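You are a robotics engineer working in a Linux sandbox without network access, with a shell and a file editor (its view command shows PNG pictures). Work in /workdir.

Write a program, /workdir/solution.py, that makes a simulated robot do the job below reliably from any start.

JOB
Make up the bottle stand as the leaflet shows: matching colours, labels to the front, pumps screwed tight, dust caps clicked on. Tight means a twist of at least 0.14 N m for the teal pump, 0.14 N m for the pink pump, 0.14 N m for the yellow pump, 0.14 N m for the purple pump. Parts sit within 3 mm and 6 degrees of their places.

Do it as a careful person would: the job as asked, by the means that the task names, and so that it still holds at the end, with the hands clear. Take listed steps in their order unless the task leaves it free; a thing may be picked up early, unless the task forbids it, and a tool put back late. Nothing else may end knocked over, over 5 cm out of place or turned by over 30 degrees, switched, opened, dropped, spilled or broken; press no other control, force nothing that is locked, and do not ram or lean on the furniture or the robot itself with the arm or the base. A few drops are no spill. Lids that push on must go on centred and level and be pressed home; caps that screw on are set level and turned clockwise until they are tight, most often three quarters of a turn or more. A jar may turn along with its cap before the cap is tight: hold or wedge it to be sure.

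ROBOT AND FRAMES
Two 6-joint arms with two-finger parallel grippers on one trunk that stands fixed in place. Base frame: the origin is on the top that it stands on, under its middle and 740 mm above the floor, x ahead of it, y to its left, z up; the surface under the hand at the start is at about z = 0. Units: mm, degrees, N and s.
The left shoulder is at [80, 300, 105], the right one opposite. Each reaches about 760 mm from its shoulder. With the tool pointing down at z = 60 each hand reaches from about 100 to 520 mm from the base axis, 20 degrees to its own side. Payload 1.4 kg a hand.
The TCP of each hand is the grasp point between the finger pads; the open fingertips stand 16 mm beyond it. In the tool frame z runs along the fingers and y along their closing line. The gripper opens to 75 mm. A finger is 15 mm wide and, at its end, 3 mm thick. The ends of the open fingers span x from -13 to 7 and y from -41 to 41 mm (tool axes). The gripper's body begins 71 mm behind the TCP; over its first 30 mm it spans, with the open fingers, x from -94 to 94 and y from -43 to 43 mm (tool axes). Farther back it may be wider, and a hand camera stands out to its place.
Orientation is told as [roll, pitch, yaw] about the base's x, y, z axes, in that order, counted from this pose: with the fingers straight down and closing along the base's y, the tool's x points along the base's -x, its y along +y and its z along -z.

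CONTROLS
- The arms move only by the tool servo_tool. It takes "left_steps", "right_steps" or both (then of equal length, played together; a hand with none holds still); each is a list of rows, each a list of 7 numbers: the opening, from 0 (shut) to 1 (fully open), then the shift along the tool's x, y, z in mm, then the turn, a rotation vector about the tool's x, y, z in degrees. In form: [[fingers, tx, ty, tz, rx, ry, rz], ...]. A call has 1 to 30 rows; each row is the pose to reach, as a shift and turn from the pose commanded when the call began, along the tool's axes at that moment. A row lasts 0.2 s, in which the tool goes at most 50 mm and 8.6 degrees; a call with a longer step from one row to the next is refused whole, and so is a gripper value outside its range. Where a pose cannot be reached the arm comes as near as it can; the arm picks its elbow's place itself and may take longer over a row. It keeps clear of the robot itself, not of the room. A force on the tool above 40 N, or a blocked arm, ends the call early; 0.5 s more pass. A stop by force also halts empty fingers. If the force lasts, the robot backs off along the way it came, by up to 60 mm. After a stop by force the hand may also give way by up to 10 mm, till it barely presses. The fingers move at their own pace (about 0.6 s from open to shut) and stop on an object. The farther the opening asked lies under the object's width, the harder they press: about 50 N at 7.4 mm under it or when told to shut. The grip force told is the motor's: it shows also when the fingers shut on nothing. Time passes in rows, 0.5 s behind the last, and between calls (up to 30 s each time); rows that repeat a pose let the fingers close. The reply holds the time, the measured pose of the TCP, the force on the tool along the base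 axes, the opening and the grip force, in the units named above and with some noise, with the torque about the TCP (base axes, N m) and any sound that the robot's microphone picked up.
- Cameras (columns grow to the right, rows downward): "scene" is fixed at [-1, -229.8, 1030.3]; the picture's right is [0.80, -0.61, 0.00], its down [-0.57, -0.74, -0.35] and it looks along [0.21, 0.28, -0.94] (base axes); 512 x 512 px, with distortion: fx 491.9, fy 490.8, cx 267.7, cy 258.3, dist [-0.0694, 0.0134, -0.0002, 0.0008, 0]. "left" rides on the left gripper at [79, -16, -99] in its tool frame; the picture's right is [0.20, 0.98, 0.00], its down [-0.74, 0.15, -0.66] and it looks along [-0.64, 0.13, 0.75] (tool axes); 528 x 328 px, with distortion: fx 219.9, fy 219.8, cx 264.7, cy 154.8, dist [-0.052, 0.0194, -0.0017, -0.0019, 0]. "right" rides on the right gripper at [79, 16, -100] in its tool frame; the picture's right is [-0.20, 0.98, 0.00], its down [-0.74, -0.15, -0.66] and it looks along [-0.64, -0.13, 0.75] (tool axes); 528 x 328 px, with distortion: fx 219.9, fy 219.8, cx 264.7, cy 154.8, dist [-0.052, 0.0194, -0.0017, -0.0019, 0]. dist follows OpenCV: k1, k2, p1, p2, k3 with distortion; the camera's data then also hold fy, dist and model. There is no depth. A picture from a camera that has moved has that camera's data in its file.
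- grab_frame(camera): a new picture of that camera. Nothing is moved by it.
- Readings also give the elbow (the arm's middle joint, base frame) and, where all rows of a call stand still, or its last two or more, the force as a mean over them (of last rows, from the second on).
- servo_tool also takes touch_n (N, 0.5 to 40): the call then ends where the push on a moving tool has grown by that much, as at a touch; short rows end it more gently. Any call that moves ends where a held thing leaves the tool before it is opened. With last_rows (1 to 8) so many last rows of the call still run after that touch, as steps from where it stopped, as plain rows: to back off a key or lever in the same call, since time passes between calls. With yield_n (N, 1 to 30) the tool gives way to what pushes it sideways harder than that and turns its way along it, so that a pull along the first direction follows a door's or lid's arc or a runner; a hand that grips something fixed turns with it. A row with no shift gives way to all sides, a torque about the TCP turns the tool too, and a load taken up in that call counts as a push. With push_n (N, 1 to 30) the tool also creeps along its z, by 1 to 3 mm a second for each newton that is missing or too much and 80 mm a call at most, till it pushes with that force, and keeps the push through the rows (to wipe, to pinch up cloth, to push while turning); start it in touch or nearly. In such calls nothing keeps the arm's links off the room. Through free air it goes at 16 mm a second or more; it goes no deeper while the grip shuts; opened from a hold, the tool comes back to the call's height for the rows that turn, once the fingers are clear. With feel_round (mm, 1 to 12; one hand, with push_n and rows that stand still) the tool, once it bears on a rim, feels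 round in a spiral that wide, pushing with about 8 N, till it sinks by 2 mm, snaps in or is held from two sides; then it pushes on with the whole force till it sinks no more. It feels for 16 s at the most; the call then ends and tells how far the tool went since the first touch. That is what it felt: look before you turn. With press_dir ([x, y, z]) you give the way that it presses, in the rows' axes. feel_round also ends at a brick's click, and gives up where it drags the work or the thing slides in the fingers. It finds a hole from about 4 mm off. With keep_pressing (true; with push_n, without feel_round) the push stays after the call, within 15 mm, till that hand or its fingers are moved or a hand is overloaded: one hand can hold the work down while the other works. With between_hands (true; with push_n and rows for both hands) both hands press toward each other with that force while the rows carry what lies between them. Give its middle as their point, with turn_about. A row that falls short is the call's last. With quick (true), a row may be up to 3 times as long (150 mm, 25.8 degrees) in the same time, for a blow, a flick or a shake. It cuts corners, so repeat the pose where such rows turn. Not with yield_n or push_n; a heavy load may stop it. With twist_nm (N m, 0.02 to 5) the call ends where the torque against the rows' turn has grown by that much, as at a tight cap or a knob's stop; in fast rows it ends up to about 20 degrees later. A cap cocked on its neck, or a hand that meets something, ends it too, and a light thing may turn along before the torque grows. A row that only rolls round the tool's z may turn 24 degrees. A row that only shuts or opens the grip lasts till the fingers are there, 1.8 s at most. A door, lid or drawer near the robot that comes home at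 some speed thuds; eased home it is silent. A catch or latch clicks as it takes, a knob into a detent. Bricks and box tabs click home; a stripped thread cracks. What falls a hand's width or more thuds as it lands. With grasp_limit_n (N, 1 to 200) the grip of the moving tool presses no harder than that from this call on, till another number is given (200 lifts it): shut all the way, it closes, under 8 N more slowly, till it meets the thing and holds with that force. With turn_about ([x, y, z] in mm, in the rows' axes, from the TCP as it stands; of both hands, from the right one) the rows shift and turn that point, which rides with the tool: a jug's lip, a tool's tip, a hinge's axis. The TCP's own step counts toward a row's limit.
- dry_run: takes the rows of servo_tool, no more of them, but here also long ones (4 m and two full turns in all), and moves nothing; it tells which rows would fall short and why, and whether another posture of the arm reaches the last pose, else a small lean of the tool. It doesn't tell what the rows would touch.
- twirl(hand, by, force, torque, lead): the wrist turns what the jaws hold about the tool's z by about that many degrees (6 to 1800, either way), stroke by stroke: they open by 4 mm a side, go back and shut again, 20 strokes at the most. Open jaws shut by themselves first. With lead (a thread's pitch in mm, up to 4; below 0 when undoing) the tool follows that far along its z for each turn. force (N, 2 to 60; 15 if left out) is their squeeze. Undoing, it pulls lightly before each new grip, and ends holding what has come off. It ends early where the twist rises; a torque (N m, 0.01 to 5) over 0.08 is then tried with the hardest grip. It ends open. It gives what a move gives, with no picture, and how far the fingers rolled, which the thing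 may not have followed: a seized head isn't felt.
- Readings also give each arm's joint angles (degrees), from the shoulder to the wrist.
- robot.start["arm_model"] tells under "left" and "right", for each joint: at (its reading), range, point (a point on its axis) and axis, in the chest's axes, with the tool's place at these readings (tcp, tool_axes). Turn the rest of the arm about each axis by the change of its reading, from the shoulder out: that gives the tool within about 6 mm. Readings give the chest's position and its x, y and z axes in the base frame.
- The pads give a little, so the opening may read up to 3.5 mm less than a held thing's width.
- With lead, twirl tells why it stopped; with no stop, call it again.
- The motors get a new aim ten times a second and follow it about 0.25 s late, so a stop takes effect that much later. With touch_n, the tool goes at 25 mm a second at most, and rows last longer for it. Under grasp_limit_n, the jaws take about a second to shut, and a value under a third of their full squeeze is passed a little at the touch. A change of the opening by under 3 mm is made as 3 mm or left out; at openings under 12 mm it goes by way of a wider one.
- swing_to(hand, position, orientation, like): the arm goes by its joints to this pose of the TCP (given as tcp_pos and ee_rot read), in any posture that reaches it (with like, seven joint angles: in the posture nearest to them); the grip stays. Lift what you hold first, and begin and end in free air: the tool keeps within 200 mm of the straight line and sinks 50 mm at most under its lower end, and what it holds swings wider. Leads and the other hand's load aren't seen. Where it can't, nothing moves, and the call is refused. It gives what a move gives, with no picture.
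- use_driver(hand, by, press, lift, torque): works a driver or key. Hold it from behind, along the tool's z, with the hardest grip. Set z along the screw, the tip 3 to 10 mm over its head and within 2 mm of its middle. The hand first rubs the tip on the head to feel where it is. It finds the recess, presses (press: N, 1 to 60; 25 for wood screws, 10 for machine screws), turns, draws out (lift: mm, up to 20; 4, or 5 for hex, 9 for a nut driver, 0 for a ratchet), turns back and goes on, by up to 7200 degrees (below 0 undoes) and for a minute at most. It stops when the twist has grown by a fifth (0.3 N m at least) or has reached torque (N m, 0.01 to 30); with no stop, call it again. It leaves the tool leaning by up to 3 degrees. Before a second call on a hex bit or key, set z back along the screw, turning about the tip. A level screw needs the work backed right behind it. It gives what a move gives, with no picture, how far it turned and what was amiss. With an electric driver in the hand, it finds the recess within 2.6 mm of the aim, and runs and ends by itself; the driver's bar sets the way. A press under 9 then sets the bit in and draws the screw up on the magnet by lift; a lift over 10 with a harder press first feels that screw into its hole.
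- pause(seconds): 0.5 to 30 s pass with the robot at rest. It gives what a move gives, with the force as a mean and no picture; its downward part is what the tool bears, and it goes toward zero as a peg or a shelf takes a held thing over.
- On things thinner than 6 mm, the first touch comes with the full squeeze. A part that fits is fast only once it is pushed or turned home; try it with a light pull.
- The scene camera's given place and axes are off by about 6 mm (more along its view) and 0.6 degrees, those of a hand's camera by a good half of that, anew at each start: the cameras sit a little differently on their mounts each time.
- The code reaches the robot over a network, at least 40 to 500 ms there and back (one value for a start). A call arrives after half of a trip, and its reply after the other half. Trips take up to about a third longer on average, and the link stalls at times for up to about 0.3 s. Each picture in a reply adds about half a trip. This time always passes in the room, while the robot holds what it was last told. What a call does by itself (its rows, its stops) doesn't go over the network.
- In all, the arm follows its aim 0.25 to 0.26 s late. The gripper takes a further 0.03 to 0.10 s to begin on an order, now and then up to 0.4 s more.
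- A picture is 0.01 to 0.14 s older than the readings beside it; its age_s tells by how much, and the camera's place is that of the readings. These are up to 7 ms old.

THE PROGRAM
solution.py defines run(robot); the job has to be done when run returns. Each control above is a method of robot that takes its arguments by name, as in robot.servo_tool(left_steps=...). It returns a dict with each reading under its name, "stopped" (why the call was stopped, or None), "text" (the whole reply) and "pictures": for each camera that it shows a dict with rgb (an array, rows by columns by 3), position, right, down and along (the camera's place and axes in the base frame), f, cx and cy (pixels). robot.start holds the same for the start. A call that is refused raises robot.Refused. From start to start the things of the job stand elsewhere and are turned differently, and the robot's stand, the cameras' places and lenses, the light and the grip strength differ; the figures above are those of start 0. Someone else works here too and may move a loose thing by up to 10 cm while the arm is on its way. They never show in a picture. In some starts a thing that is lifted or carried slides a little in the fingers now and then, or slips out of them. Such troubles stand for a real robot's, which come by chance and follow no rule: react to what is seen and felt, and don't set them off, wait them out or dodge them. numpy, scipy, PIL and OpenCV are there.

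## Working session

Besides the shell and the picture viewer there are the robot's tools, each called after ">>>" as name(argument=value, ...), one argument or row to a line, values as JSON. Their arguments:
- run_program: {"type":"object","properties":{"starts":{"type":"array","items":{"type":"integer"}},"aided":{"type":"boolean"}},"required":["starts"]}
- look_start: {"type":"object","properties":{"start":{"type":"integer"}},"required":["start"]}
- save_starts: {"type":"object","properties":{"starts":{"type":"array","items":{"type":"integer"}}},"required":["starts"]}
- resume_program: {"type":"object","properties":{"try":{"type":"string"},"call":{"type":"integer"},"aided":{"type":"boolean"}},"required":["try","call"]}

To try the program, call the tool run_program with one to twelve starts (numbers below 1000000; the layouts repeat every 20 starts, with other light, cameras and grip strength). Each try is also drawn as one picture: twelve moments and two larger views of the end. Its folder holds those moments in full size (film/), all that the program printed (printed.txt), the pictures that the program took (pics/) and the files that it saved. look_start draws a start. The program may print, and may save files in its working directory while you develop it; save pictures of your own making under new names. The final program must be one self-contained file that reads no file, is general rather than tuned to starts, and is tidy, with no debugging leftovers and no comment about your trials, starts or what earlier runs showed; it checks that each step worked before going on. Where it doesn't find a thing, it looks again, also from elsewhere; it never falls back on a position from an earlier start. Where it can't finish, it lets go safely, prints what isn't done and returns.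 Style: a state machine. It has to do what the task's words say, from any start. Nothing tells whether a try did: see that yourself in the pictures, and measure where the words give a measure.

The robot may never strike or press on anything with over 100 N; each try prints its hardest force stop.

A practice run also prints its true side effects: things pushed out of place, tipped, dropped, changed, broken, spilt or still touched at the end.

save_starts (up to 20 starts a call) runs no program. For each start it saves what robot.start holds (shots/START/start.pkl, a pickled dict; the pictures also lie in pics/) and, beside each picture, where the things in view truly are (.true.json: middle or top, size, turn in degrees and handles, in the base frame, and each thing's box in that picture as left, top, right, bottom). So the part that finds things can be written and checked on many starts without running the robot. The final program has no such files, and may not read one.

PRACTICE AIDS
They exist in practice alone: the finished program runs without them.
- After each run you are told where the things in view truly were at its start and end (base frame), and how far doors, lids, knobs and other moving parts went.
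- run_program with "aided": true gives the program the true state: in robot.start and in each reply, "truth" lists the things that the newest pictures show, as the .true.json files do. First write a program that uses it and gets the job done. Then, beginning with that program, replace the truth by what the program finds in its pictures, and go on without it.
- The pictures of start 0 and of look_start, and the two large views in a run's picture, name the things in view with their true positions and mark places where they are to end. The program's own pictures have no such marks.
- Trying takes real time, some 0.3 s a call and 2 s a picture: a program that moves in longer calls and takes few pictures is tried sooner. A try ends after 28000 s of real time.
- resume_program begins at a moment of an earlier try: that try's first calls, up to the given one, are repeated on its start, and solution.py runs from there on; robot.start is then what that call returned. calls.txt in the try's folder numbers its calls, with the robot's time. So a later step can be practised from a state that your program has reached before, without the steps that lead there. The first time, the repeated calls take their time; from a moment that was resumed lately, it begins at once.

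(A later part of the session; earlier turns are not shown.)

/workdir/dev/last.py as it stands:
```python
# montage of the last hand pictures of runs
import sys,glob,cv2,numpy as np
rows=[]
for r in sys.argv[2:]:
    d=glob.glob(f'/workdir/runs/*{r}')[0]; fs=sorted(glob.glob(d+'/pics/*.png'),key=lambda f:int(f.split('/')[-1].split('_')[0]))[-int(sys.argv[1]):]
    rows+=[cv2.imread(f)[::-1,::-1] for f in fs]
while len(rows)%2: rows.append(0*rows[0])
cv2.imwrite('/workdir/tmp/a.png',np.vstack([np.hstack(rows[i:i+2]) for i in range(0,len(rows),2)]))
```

View /workdir/tmp/a.png

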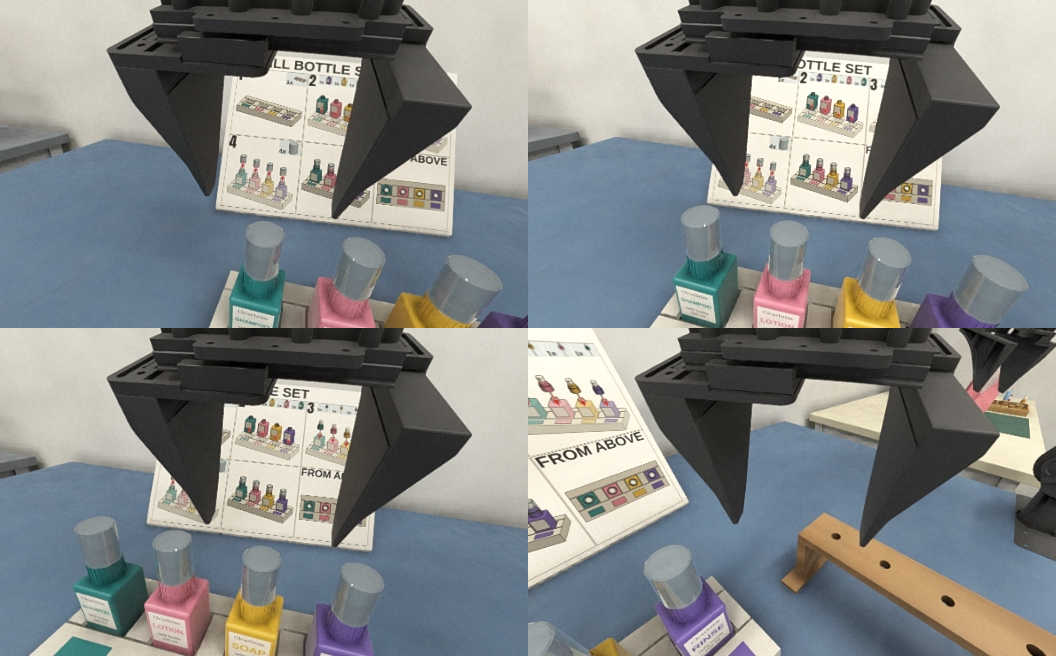

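>>> run_program(
  starts=[7010,8012,9014,10015,11016,12017],
)

```text
start 7010: the program ran to its end; ended at 1750 s after 827 calls; force stops 0; side effects: none; picture: runs/034_start7010/film.png
truly, at the start (base frame, mm): teal refill bottle middle [358.0, 428.0, 43.0], turned -97.0 degrees; pink refill bottle middle [257.0, 332.0, 43.0], turned -106.0 degrees; yellow refill bottle middle [154.0, 360.0, 43.0], turned 90.0 degrees; purple refill bottle middle [424.0, 300.0, 43.0], turned -100.0 degrees; teal pump middle [349.0, -142.0, 69.0], turned -102.0 degrees; dust cap middle [179.0, -267.0, 17.0], turned -90.0 degrees; pink pump middle [242.0, -119.0, 69.0], turned -102.0 degrees; dust cap middle [272.0, -314.0, 17.0], turned -82.0 degrees; yellow pump middle [403.0, -153.0, 69.0], turned -102.0 degrees; dust cap middle [357.0, -245.0, 17.0], turned 5.0 degrees; purple pump middle [295.0, -130.0, 69.0], turned -102.0 degrees; dust cap middle [379.0, -338.0, 17.0], turned -102.0 degrees; pump holder middle [322.0, -136.0, 38.0], turned -12.0 degrees; bottle stand leaflet middle [588.0, 193.0, 133.0], turned -93.0 degrees; bottle stand middle [312.0, 100.0, 17.0], turned -90.0 degrees
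truly, at the end (base frame, mm): teal refill bottle middle [320.0, 202.0, 55.0], turned -90.0 degrees; pink refill bottle middle [320.0, 134.0, 55.0], turned -91.0 degrees; yellow refill bottle middle [320.0, 66.0, 55.0], turned -90.0 degrees; purple refill bottle middle [320.0, -2.0, 55.0], turned -91.0 degrees; dust cap middle [320.0, -2.0, 118.0], turned -120.0 degrees; pink pump middle [320.0, 134.0, 75.0], turned -77.0 degrees; dust cap middle [320.0, 66.0, 118.0], turned -25.0 degrees; yellow pump middle [320.0, 66.0, 75.0], turned -58.0 degrees; purple pump middle [320.0, -2.0, 75.0], turned -45.0 degrees; pump holder middle [322.0, -136.0, 38.0], turned -12.0 degrees; bottle stand middle [313.0, 100.0, 17.0], turned -90.0 degrees; bottle stand leaflet middle [588.0, 193.0, 133.0], turned -93.0 degrees
The bottle stand is made up.

start 8012: the program ran to its end; ended at 1579 s after 818 calls; force stops 0; side effects: none; picture: runs/034_start8012/film.png
truly, at the start (base frame, mm): teal refill bottle middle [452.0, 273.0, 43.0], turned -106.0 degrees; pink refill bottle middle [201.0, 169.0, 43.0], turned -142.0 degrees; yellow refill bottle middle [239.0, 282.0, 43.0], turned -98.0 degrees; purple refill bottle middle [313.0, 194.0, 43.0], turned -94.0 degrees; teal pump middle [342.0, -216.0, 69.0], turned -93.0 degrees; dust cap middle [153.0, -300.0, 17.0], turned -160.0 degrees; pink pump middle [233.0, -210.0, 69.0], turned -93.0 degrees; dust cap middle [136.0, -420.0, 17.0], turned -68.0 degrees; yellow pump middle [397.0, -219.0, 69.0], turned -93.0 degrees; dust cap middle [352.0, -301.0, 17.0], turned -59.0 degrees; purple pump middle [287.0, -213.0, 69.0], turned -93.0 degrees; dust cap middle [253.0, -423.0, 17.0], turned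 20.0 degrees; pump holder middle [315.0, -214.0, 38.0], turned -3.0 degrees; bottle stand middle [312.0, 0.0, 17.0], turned -90.0 degrees; bottle stand leaflet middle [602.0, -7.0, 133.0], turned -94.0 degrees
truly, at the end (base frame, mm): teal refill bottle middle [320.0, 102.0, 55.0], turned -91.0 degrees; pink refill bottle middle [320.0, 34.0, 55.0], turned -91.0 degrees; yellow refill bottle middle [320.0, -34.0, 55.0], turned -91.0 degrees; purple refill bottle middle [320.0, -102.0, 55.0], turned -92.0 degrees; teal pump middle [320.0, 102.0, 75.0], turned -10.0 degrees; dust cap middle [320.0, -102.0, 118.0], turned 160.0 degrees; pink pump middle [320.0, 34.0, 75.0], turned -39.0 degrees; dust cap middle [320.0, -34.0, 118.0], turned -174.0 degrees; yellow pump middle [320.0, -34.0, 75.0], turned -68.0 degrees; dust cap middle [320.0, 102.0, 118.0], turned -11.0 degrees; purple pump middle [320.0, -102.0, 75.0], turned -86.0 degrees; dust cap middle [320.0, 34.0, 118.0], turned 96.0 degrees; pump holder middle [315.0, -214.0, 38.0], turned -3.0 degrees; bottle stand middle [313.0, 0.0, 17.0], turned -90.0 degrees
The bottle stand is made up.

start 9014: the program ran to its end; ended at 1482 s after 835 calls; force stops 0; side effects: none; picture: runs/034_start9014/film.png
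truly, at the start (base frame, mm): teal refill bottle middle [345.0, 417.0, 43.0], turned -108.0 degrees; pink refill bottle middle [207.0, 231.0, 43.0], turned 149.0 degrees; yellow refill bottle middle [204.0, 398.0, 43.0], turned -51.0 degrees; purple refill bottle middle [358.0, 326.0, 43.0], turned -133.0 degrees; teal pump middle [293.0, -166.0, 69.0], turned -88.0 degrees; dust cap middle [138.0, -266.0, 17.0], turned -77.0 degrees; pink pump middle [183.0, -169.0, 69.0], turned -88.0 degrees; dust cap middle [380.0, -309.0, 17.0], turned -7.0 degrees; yellow pump middle [348.0, -164.0, 69.0], turned -88.0 degrees; dust cap middle [449.0, -116.0, 17.0], turned -116.0 degrees; purple pump middle [238.0, -167.0, 69.0], turned -88.0 degrees; dust cap middle [253.0, -301.0, 17.0], turned -121.0 degrees; pump holder middle [266.0, -166.0, 38.0], turned 2.0 degrees; bottle stand middle [312.0, 100.0, 17.0], turned -90.0 degrees; bottle stand leaflet middle [607.0, 129.0, 133.0], turned -97.0 degrees
truly, at the end (base frame, mm): teal refill bottle middle [320.0, 202.0, 55.0], turned -91.0 degrees; pink refill bottle middle [320.0, 134.0, 55.0], turned -91.0 degrees; yellow refill bottle middle [320.0, 66.0, 55.0], turned -91.0 degrees; purple refill bottle middle [320.0, -2.0, 55.0], turned -91.0 degrees; teal pump middle [320.0, 202.0, 75.0], turned -35.0 degrees; dust cap middle [320.0, 66.0, 118.0], turned 104.0 degrees; pink pump middle [320.0, 134.0, 75.0], turned -45.0 degrees; dust cap middle [320.0, 134.0, 118.0], turned 52.0 degrees; yellow pump middle [320.0, 66.0, 75.0], turned -54.0 degrees; dust cap middle [320.0, 202.0, 118.0], turned -58.0 degrees; purple pump middle [320.0, -2.0, 75.0], turned -63.0 degrees; dust cap middle [320.0, -2.0, 118.0],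 turned -142.0 degrees; pump holder middle [266.0, -166.0, 38.0], turned 2.0 degrees; bottle stand middle [313.0, 100.0, 17.0], turned -90.0 degrees
reach: no grasp takes the dust cap to its place
reach: no grasp takes the dust cap to its place
The bottle stand is made up.

start 10015: the program ran to its end; ended at 1593 s after 808 calls; force stops 0; side effects: none; picture: runs/034_start10015/film.png
truly, at the start (base frame, mm): teal refill bottle middle [376.0, 303.0, 43.0], turned -71.0 degrees; pink refill bottle middle [129.0, 103.0, 43.0], turned -71.0 degrees; yellow refill bottle middle [169.0, 229.0, 43.0], turned 1.0 degrees; purple refill bottle middle [355.0, 208.0, 43.0], turned -97.0 degrees; teal pump middle [306.0, -206.0, 69.0], turned -90.0 degrees; dust cap middle [169.0, -295.0, 17.0], turned -84.0 degrees; pink pump middle [196.0, -205.0, 69.0], turned -90.0 degrees; dust cap middle [227.0, -328.0, 17.0], turned -78.0 degrees; yellow pump middle [361.0, -206.0, 69.0], turned -90.0 degrees; dust cap middle [335.0, -354.0, 17.0], turned -66.0 degrees; purple pump middle [251.0, -206.0, 69.0], turned -90.0 degrees; dust cap middle [463.0, -392.0, 17.0], turned -117.0 degrees; pump holder middle [278.0, -206.0, 38.0], turned 0.0 degrees; bottle stand leaflet middle [571.0, -31.0, 133.0], turned -79.0 degrees; bottle stand middle [312.0, 0.0, 17.0], turned -90.0 degrees
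truly, at the end (base frame, mm): teal refill bottle middle [320.0, 102.0, 55.0], turned -92.0 degrees; pink refill bottle middle [320.0, 34.0, 55.0], turned -91.0 degrees; yellow refill bottle middle [320.0, -34.0, 55.0], turned -91.0 degrees; purple refill bottle middle [320.0, -102.0, 55.0], turned -91.0 degrees; teal pump middle [320.0, 102.0, 75.0], turned -17.0 degrees; dust cap middle [320.0, -34.0, 118.0], turned 107.0 degrees; pink pump middle [320.0, 34.0, 75.0], turned -57.0 degrees; dust cap middle [320.0, -102.0, 118.0], turned -16.0 degrees; yellow pump middle [320.0, -34.0, 75.0], turned -65.0 degrees; dust cap middle [320.0, 34.0, 118.0], turned 4.0 degrees; purple pump middle [320.0, -102.0, 75.0], turned -93.0 degrees; dust cap middle [320.0, 102.0, 118.0], turned -44.0 degrees; pump holder middle [278.0, -206.0, 38.0], turned 0.0 degrees; bottle stand middle [313.0, 0.0, 17.0], turned -90.0 degrees
The bottle stand is made up.

start 11016: the program ran to its end; ended at 1719 s after 795 calls; force stops 0; side effects: none; picture: runs/034_start11016/film.png
truly, at the start (base frame, mm): teal refill bottle middle [401.0, 191.0, 43.0], turned 169.0 degrees; pink refill bottle middle [212.0, 61.0, 43.0], turned -97.0 degrees; yellow refill bottle middle [204.0, 186.0, 43.0], turned -120.0 degrees; purple refill bottle middle [389.0, 105.0, 43.0], turned -80.0 degrees; teal pump middle [340.0, -349.0, 69.0], turned -97.0 degrees; dust cap middle [102.0, -429.0, 17.0], turned -25.0 degrees; pink pump middle [231.0, -336.0, 69.0], turned -97.0 degrees; dust cap middle [243.0, -537.0, 17.0], turned -110.0 degrees; yellow pump middle [395.0, -355.0, 69.0], turned -97.0 degrees; dust cap middle [360.0, -447.0, 17.0], turned 158.0 degrees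; purple pump middle [286.0, -342.0, 69.0], turned -97.0 degrees; dust cap middle [299.0, -545.0, 17.0], turned -109.0 degrees; pump holder middle [313.0, -346.0, 38.0], turned -7.0 degrees; bottle stand middle [312.0, -100.0, 17.0], turned -90.0 degrees; bottle stand leaflet middle [605.0, -57.0, 133.0], turned -77.0 degrees
truly, at the end (base frame, mm): teal refill bottle middle [320.0, 2.0, 55.0], turned -91.0 degrees; pink refill bottle middle [320.0, -66.0, 55.0], turned -91.0 degrees; yellow refill bottle middle [320.0, -134.0, 55.0], turned -90.0 degrees; purple refill bottle middle [320.0, -202.0, 55.0], turned -91.0 degrees; teal pump middle [320.0, 2.0, 75.0], turned -25.0 degrees; dust cap middle [320.0, -202.0, 118.0], turned -14.0 degrees; pink pump middle [320.0, -66.0, 75.0], turned -42.0 degrees; dust cap middle [320.0, 2.0, 118.0], turned -33.0 degrees; yellow pump middle [320.0, -134.0, 75.0], turned -59.0 degrees; dust cap middle [320.0, -66.0, 118.0], turned -138.0 degrees; purple pump middle [320.0, -202.0, 75.0], turned -65.0 degrees; dust cap middle [320.0, -134.0, 118.0], turned -29.0 degrees; pump holder middle [313.0, -346.0, 38.0], turned -7.0 degrees; bottle stand middle [312.0, -100.0, 17.0], turned -90.0 degrees
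The bottle stand is made up.

start 12017: the program ran to its end; ended at 1507 s after 800 calls; force stops 0; side effects: none; picture: runs/034_start12017/film.png
truly, at the start (base frame, mm): teal refill bottle middle [343.0, 248.0, 43.0], turned -90.0 degrees; pink refill bottle middle [212.0, 99.0, 43.0], turned -83.0 degrees; yellow refill bottle middle [230.0, 217.0, 43.0], turned -129.0 degrees; purple refill bottle middle [302.0, 92.0, 43.0], turned 65.0 degrees; teal pump middle [324.0, -343.0, 69.0], turned -92.0 degrees; dust cap middle [183.0, -467.0, 17.0], turned 48.0 degrees; pink pump middle [214.0, -339.0, 69.0], turned -92.0 degrees; dust cap middle [251.0, -511.0, 17.0], turned -57.0 degrees; yellow pump middle [379.0, -345.0, 69.0], turned -92.0 degrees; dust cap middle [245.0, -461.0, 17.0], turned -85.0 degrees; purple pump middle [269.0, -341.0, 69.0], turned -92.0 degrees; dust cap middle [346.0, -548.0, 17.0], turned -76.0 degrees; pump holder middle [296.0, -342.0, 38.0], turned -2.0 degrees; bottle stand middle [312.0, -100.0, 17.0], turned -90.0 degrees; bottle stand leaflet middle [620.0, -50.0, 133.0], turned -79.0 degrees
truly, at the end (base frame, mm): teal refill bottle middle [320.0, 2.0, 55.0], turned -92.0 degrees; pink refill bottle middle [320.0, -66.0, 55.0], turned -91.0 degrees; yellow refill bottle middle [320.0, -134.0, 55.0], turned -92.0 degrees; purple refill bottle middle [320.0, -202.0, 55.0], turned -90.0 degrees; teal pump middle [320.0, 2.0, 75.0], turned -60.0 degrees; dust cap middle [320.0, -134.0, 118.0], turned 131.0 degrees; pink pump middle [320.0, -66.0, 75.0], turned -47.0 degrees; dust cap middle [320.0, 2.0, 118.0], turned 36.0 degrees; yellow pump middle [320.0, -134.0, 75.0], turned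 -57.0 degrees; dust cap middle [320.0, -66.0, 118.0], turned -5.0 degrees; purple pump middle [320.0, -202.0, 75.0], turned -60.0 degrees; dust cap middle [320.0, -202.0, 118.0], turned -35.0 degrees; pump holder middle [296.0, -342.0, 38.0], turned -2.0 degrees; bottle stand middle [313.0, -100.0, 17.0], turned -90.0 degrees
The bottle stand is made up.
```

```bash
cd /workdir; python dev/last.py 4 034_start7010; head -c 600 runs/033_start5008/calls.txt; ls runs/033_start5008/pics/*.png | wc -l; grep -l "no grasp" runs/*/trace.txt runs/*/printed.txt | tr '\n' ' '
```

```text
1 1.3 s servo_tool
2 2.5 s servo_tool
3 4.7 s servo_tool
4 7.9 s servo_tool
5 8.0 s grab_frame
6 9.9 s servo_tool
7 10.0 s grab_frame
8 11.9 s servo_tool
9 12.0 s grab_frame
10 13.9 s servo_tool
11 14.0 s grab_frame
12 15.9 s servo_tool
13 16.0 s grab_frame
14 17.9 s servo_tool
15 18.0 s grab_frame
16 19.9 s servo_tool
17 20.0 s grab_frame
18 21.9 s servo_tool
19 22.0 s grab_frame
20 23.9 s servo_tool
21 24.1 s grab_frame
22 29.4 s servo_tool
23 29.5 s grab_frame
24 32.0 s servo_tool
25 32.1 s grab_frame
26 34.4 s servo_tool
27 34.5 s grab_frame
28 39.6 s servo_tool
29 43.4 s servo_tool
30 43.161
runs/018_start20/trace.txt runs/021_start40/trace.txt runs/021_start41/trace.txt runs/021_start48/trace.txt runs/021_start50/trace.txt runs/021_start54/trace.txt runs/023_start55/trace.txt runs/023_start56/trace.txt runs/023_start57/trace.txt runs/023_start58/trace.txt runs/023_start59/trace.txt runs/025_start70/trace.txt runs/025_start71/trace.txt runs/025_start74/trace.txt runs/025_start76/trace.txt runs/025_start77/trace.txt runs/027_start94/trace.txt runs/028_start101/trace.txt runs/028_start103/trace.txt runs/028_start104/trace.txt runs/028_start105/trace.txt runs/028_start107/trace.txt runs/018_start20/printed.txt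 runs/021_start40/printed.txt runs/021_start41/printed.txt runs/023_start56/printed.txt runs/023_start58/printed.txt runs/025_start70/printed.txt runs/025_start71/printed.txt runs/027_start94/printed.txt runs/028_start101/printed.txt runs/028_start103/printed.txt runs/028_start104/printed.txt runs/028_start105/printed.txt runs/034_start9014/printed.txt 
```

View /workdir/tmp/a.png

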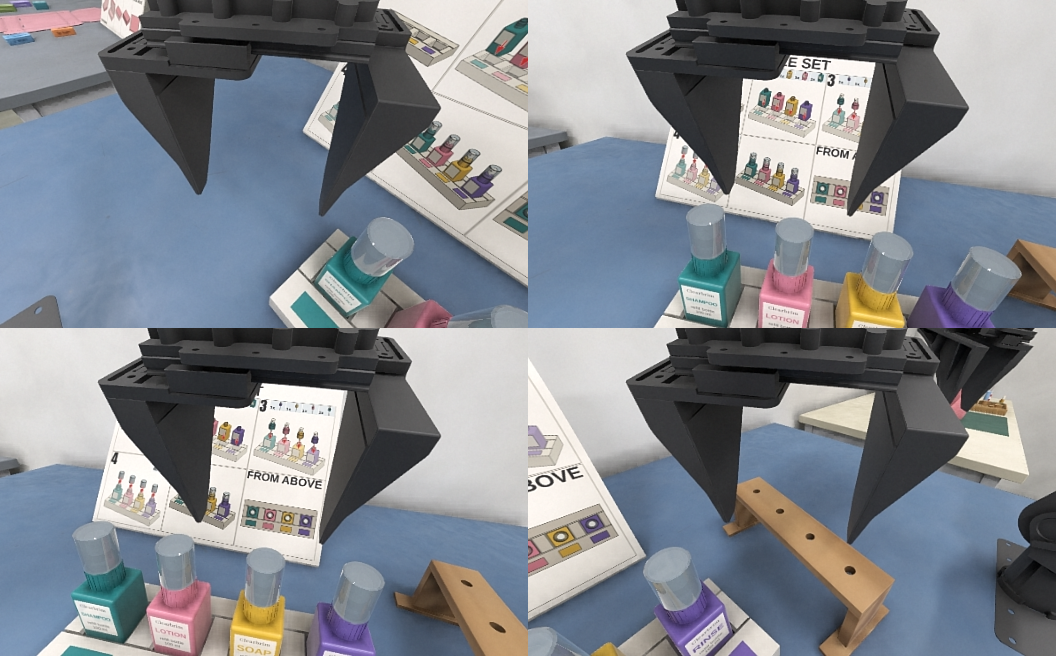

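View /workdir/runs/033_start5008/film.png

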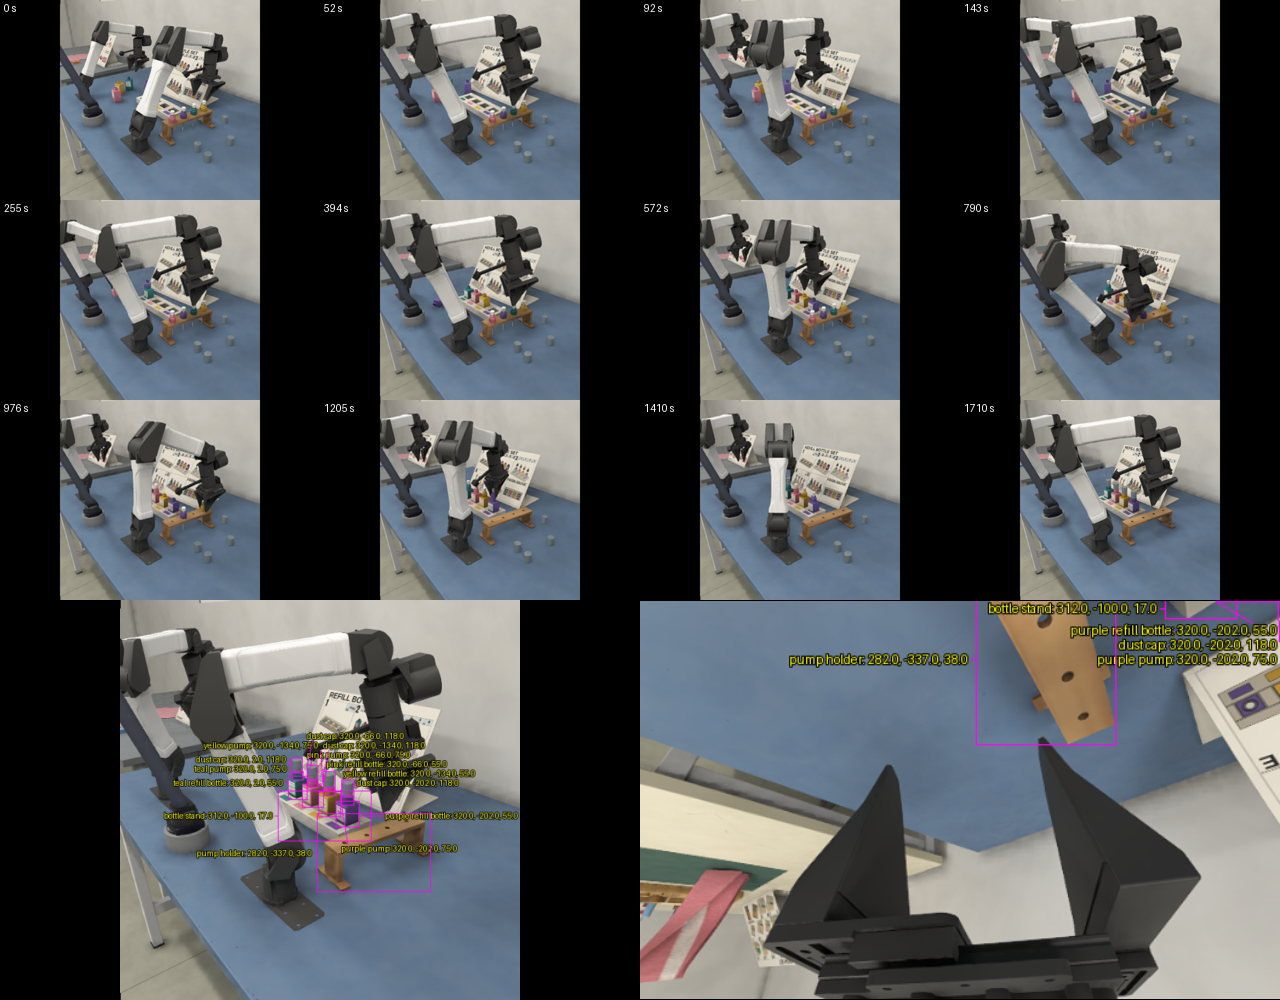

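```bash
cd /workdir; grep "plan\|##" runs/027_start94/trace.txt | cut -c1-100; cat dev/t50.py; cat dev/t15.py; cat runs/02[67]*/trace.txt | grep " plan " | awk '{print $(NF-1)}' | sort -n | tail -15 | tr '\n' ' '
```

```text
118 plan teal bottle left 0.00 0.33 0
145 plan pink bottle left 0.00 0.95 0
173 plan yellow bottle left 0.00 0.50 0
202 plan purple bottle left 7.50 0.86 0
229 plan teal pump left 30.00 3.15 0
233 plan pink pump left 30.00 2.42 0
333 plan yellow pump right 22.50 1.61 0
431 plan purple pump right 15.00 1.22 0
529 plan teal pump left 30.00 2.62 0
622 plan dust cap left 30.00 2.29 0
672 plan dust cap right 30.00 2.20 0
730 ## reach: no grasp takes the dust cap to its place
740 ## reach: no grasp takes the dust cap to its place
746 plan dust cap right 15.00 1.06 0
791 plan dust cap right -30.00 5.16 0
796 plan dust cap right -30.00 5.16 0
937 ## lower: the dust cap catches on the yellow pump
1034 ## The bottle stand is made up.
# planning for all layouts with the arms' feet shifted to the ends of their range
from mock import *
Arm.allows=lambda s,t:True; Cell.park=lambda s,a:None
for n in map(int,sys.argv[1:]):
  if n>19: continue
  for dx in (24,-26):
    c,views,true=surveyed(n); rng=np.random.default_rng(n+dx+99)
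    d=pickle.load(open(f'/workdir/tmp/sv{n}.pkl','rb')); S=[t for t in true_things(d['truth']) if t.kind.name=='stand'][0]; W=S.pose@inverse(c.stand.pose); c.stand.pose=S.pose
    for t,p in zip(c.things,pickle.load(open(f'/workdir/tmp/found{n}.pkl','rb'))): t.pose=W@p; t.lost=False
    for a in c.arms: a.calibration.values[13:19]=[dx,0,0,0,0,0]; a.calibration.values[3:6]=rng.normal(0,[2.2,1.5,2.4])
    out=[]; c.caps=dealt_caps(c,[c.stand.pose@shift([0,(1.5-k)*68,101.8]) for k in range(4)])
    for things,z,z1,drop in ((c.bottles,11,11,23),(c.pumps,89,81.5,70),(c.caps,101.8,100.7,27)):
        todo=[(k,t,0) for k,t in enumerate(things)]
        for k,t,off in todo:
            G=c.stand.pose@shift([0,(1.5-k)*68,0]); s=''; at=t.pose[:2,3].round()
            for _ in range(4):
                try: p=Mover(c,t).plan(raised(G,z),drop)
                except Setback: p=None
                if not off and (p is None or p.cost>3): todo.append((k,t,1)); s='~'; break
                if p is None: s+='NONE'+str(at); break
                a=p.arm; T=t.pose@p.grasp; q=a.calibration.joints(shift(approach(t,t.pose,T))@T)
                if c.room(a,t.kind.width+16).route(a.home,q) is None: s+='NOWAY'
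                if p.cost>4.5+5*(not p.final): s+='%d%s%.0f:%.0f'%(k,p.arm.side[0],180-tilt_of(p.grasp),p.cost)
                t.pose=p.goal
                if p.final: break
                s+='>'
            if s!='~': t.pose=raised(G,z1); out.append(s)
        out.append('|')
    print(n,dx,*[o for o in out if o],flush=True)
from mock import *
Arm.allows=lambda s,t:True; Cell.park=lambda s,a:None
for n in map(int,sys.argv[1:]):
    if n>19: continue
    c,views,true=surveyed(n); f=f'/workdir/tmp/found{n}.pkl'
    for t,p in zip(c.things,pickle.load(open(f,'rb'))): t.pose=p; t.lost=False
    out=[]; c.caps=dealt_caps(c,[c.stand.pose@shift([0,(1.5-k)*68,101.8]) for k in range(4)])
    for things,z,z1,drop in ((c.bottles,11,11,23),(c.pumps,89,81.5,70),(c.caps,101.8,100.7,27)):
        todo=[(k,t,0) for k,t in enumerate(things)]
        for k,t,off in todo:
            G=c.stand.pose@shift([0,(1.5-k)*68,0]); s=''
            for _ in range(4):
                try: p=Mover(c,t).plan(raised(G,z),drop)
                except Setback: p=None
                if not off and (p is None or p.cost>3): todo.append((k,t,1)); s='~'; break
                if p is None: s+='NONE'; break
                a=p.arm; T=t.pose@p.grasp; q=a.calibration.joints(shift(approach(t,t.pose,T))@T)
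                if c.room(a,t.kind.width+16).route(a.home,q) is None: s+='NOWAY'
                if p.cost>3: s+='%d%s%.0f:%.0f(%.0f)'%(k,p.arm.side[0],180-tilt_of(p.grasp),p.cost,c.room(a,t.kind.width+16,[t]).clearance(a.calibration.joints(T)))
                t.pose=p.goal
                if p.final: break
                s+='>'
            if s!='~': t.pose=raised(G,z1)
            out.append(s)
        out.append('|')
    print(n,*[o for o in out if o],flush=True)
4.23 4.45 4.48 4.48 4.48 4.48 5.16 5.16 5.53 5.96 5.97 6.09 6.09 8.35 8.36 
```

```bash
cd /workdir; cat dev/all.sh; time dev/all.sh dev/t50.py 2>&1 | sort -n | cut -c1-150
```

```text
#!/bin/bash
export OMP_NUM_THREADS=1; cd /workdir; L=($(ls tmp/sv*.pkl | sed 's/[^0-9]//g' | sort -n)); h=$((${#L[@]}/2)); (python $1 ${L[@]:0:h} > tmp/o1 2>&1 &  python $1 ${L[@]:h} > tmp/o2 2>&1; wait); cat tmp/o1 tmp/o2
0 -26 | | |
0 24 | | |
1 -26 | | |
1 24 | | 1r30:5 |
2 -26 | | |
2 24 | | |
3 -26 3l45:5 | | |
3 24 | | |
4 -26 | | |
4 24 | | |
5 -26 | | |
5 24 | | |
6 -26 | | |
6 24 | | 2r23:5 3r23:6 |
7 -26 | | |
7 24 | | |
8 -26 > | | |
8 24 > | | |
9 -26 | | |
9 24 | | |
10 -26 | | |
10 24 2l0:6 | | |
11 -26 | | |
11 24 | | |
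12 -26 | | |
12 24 | | 3r30:7 |
13 -26 | | |
13 24 | | |
14 -26 | | |
14 24 | | 3r23:7 |
15 -26 | | |
15 24 | | 2r23:5 |
16 -26 | | |
16 24 | | |
17 -26 | | |
17 24 | | |
18 -26 | | |
18 24 | | |
19 -26 | | |
19 24 | | |
real	8m7.767s
user	11m26.491s
sys	0m19.156s
```

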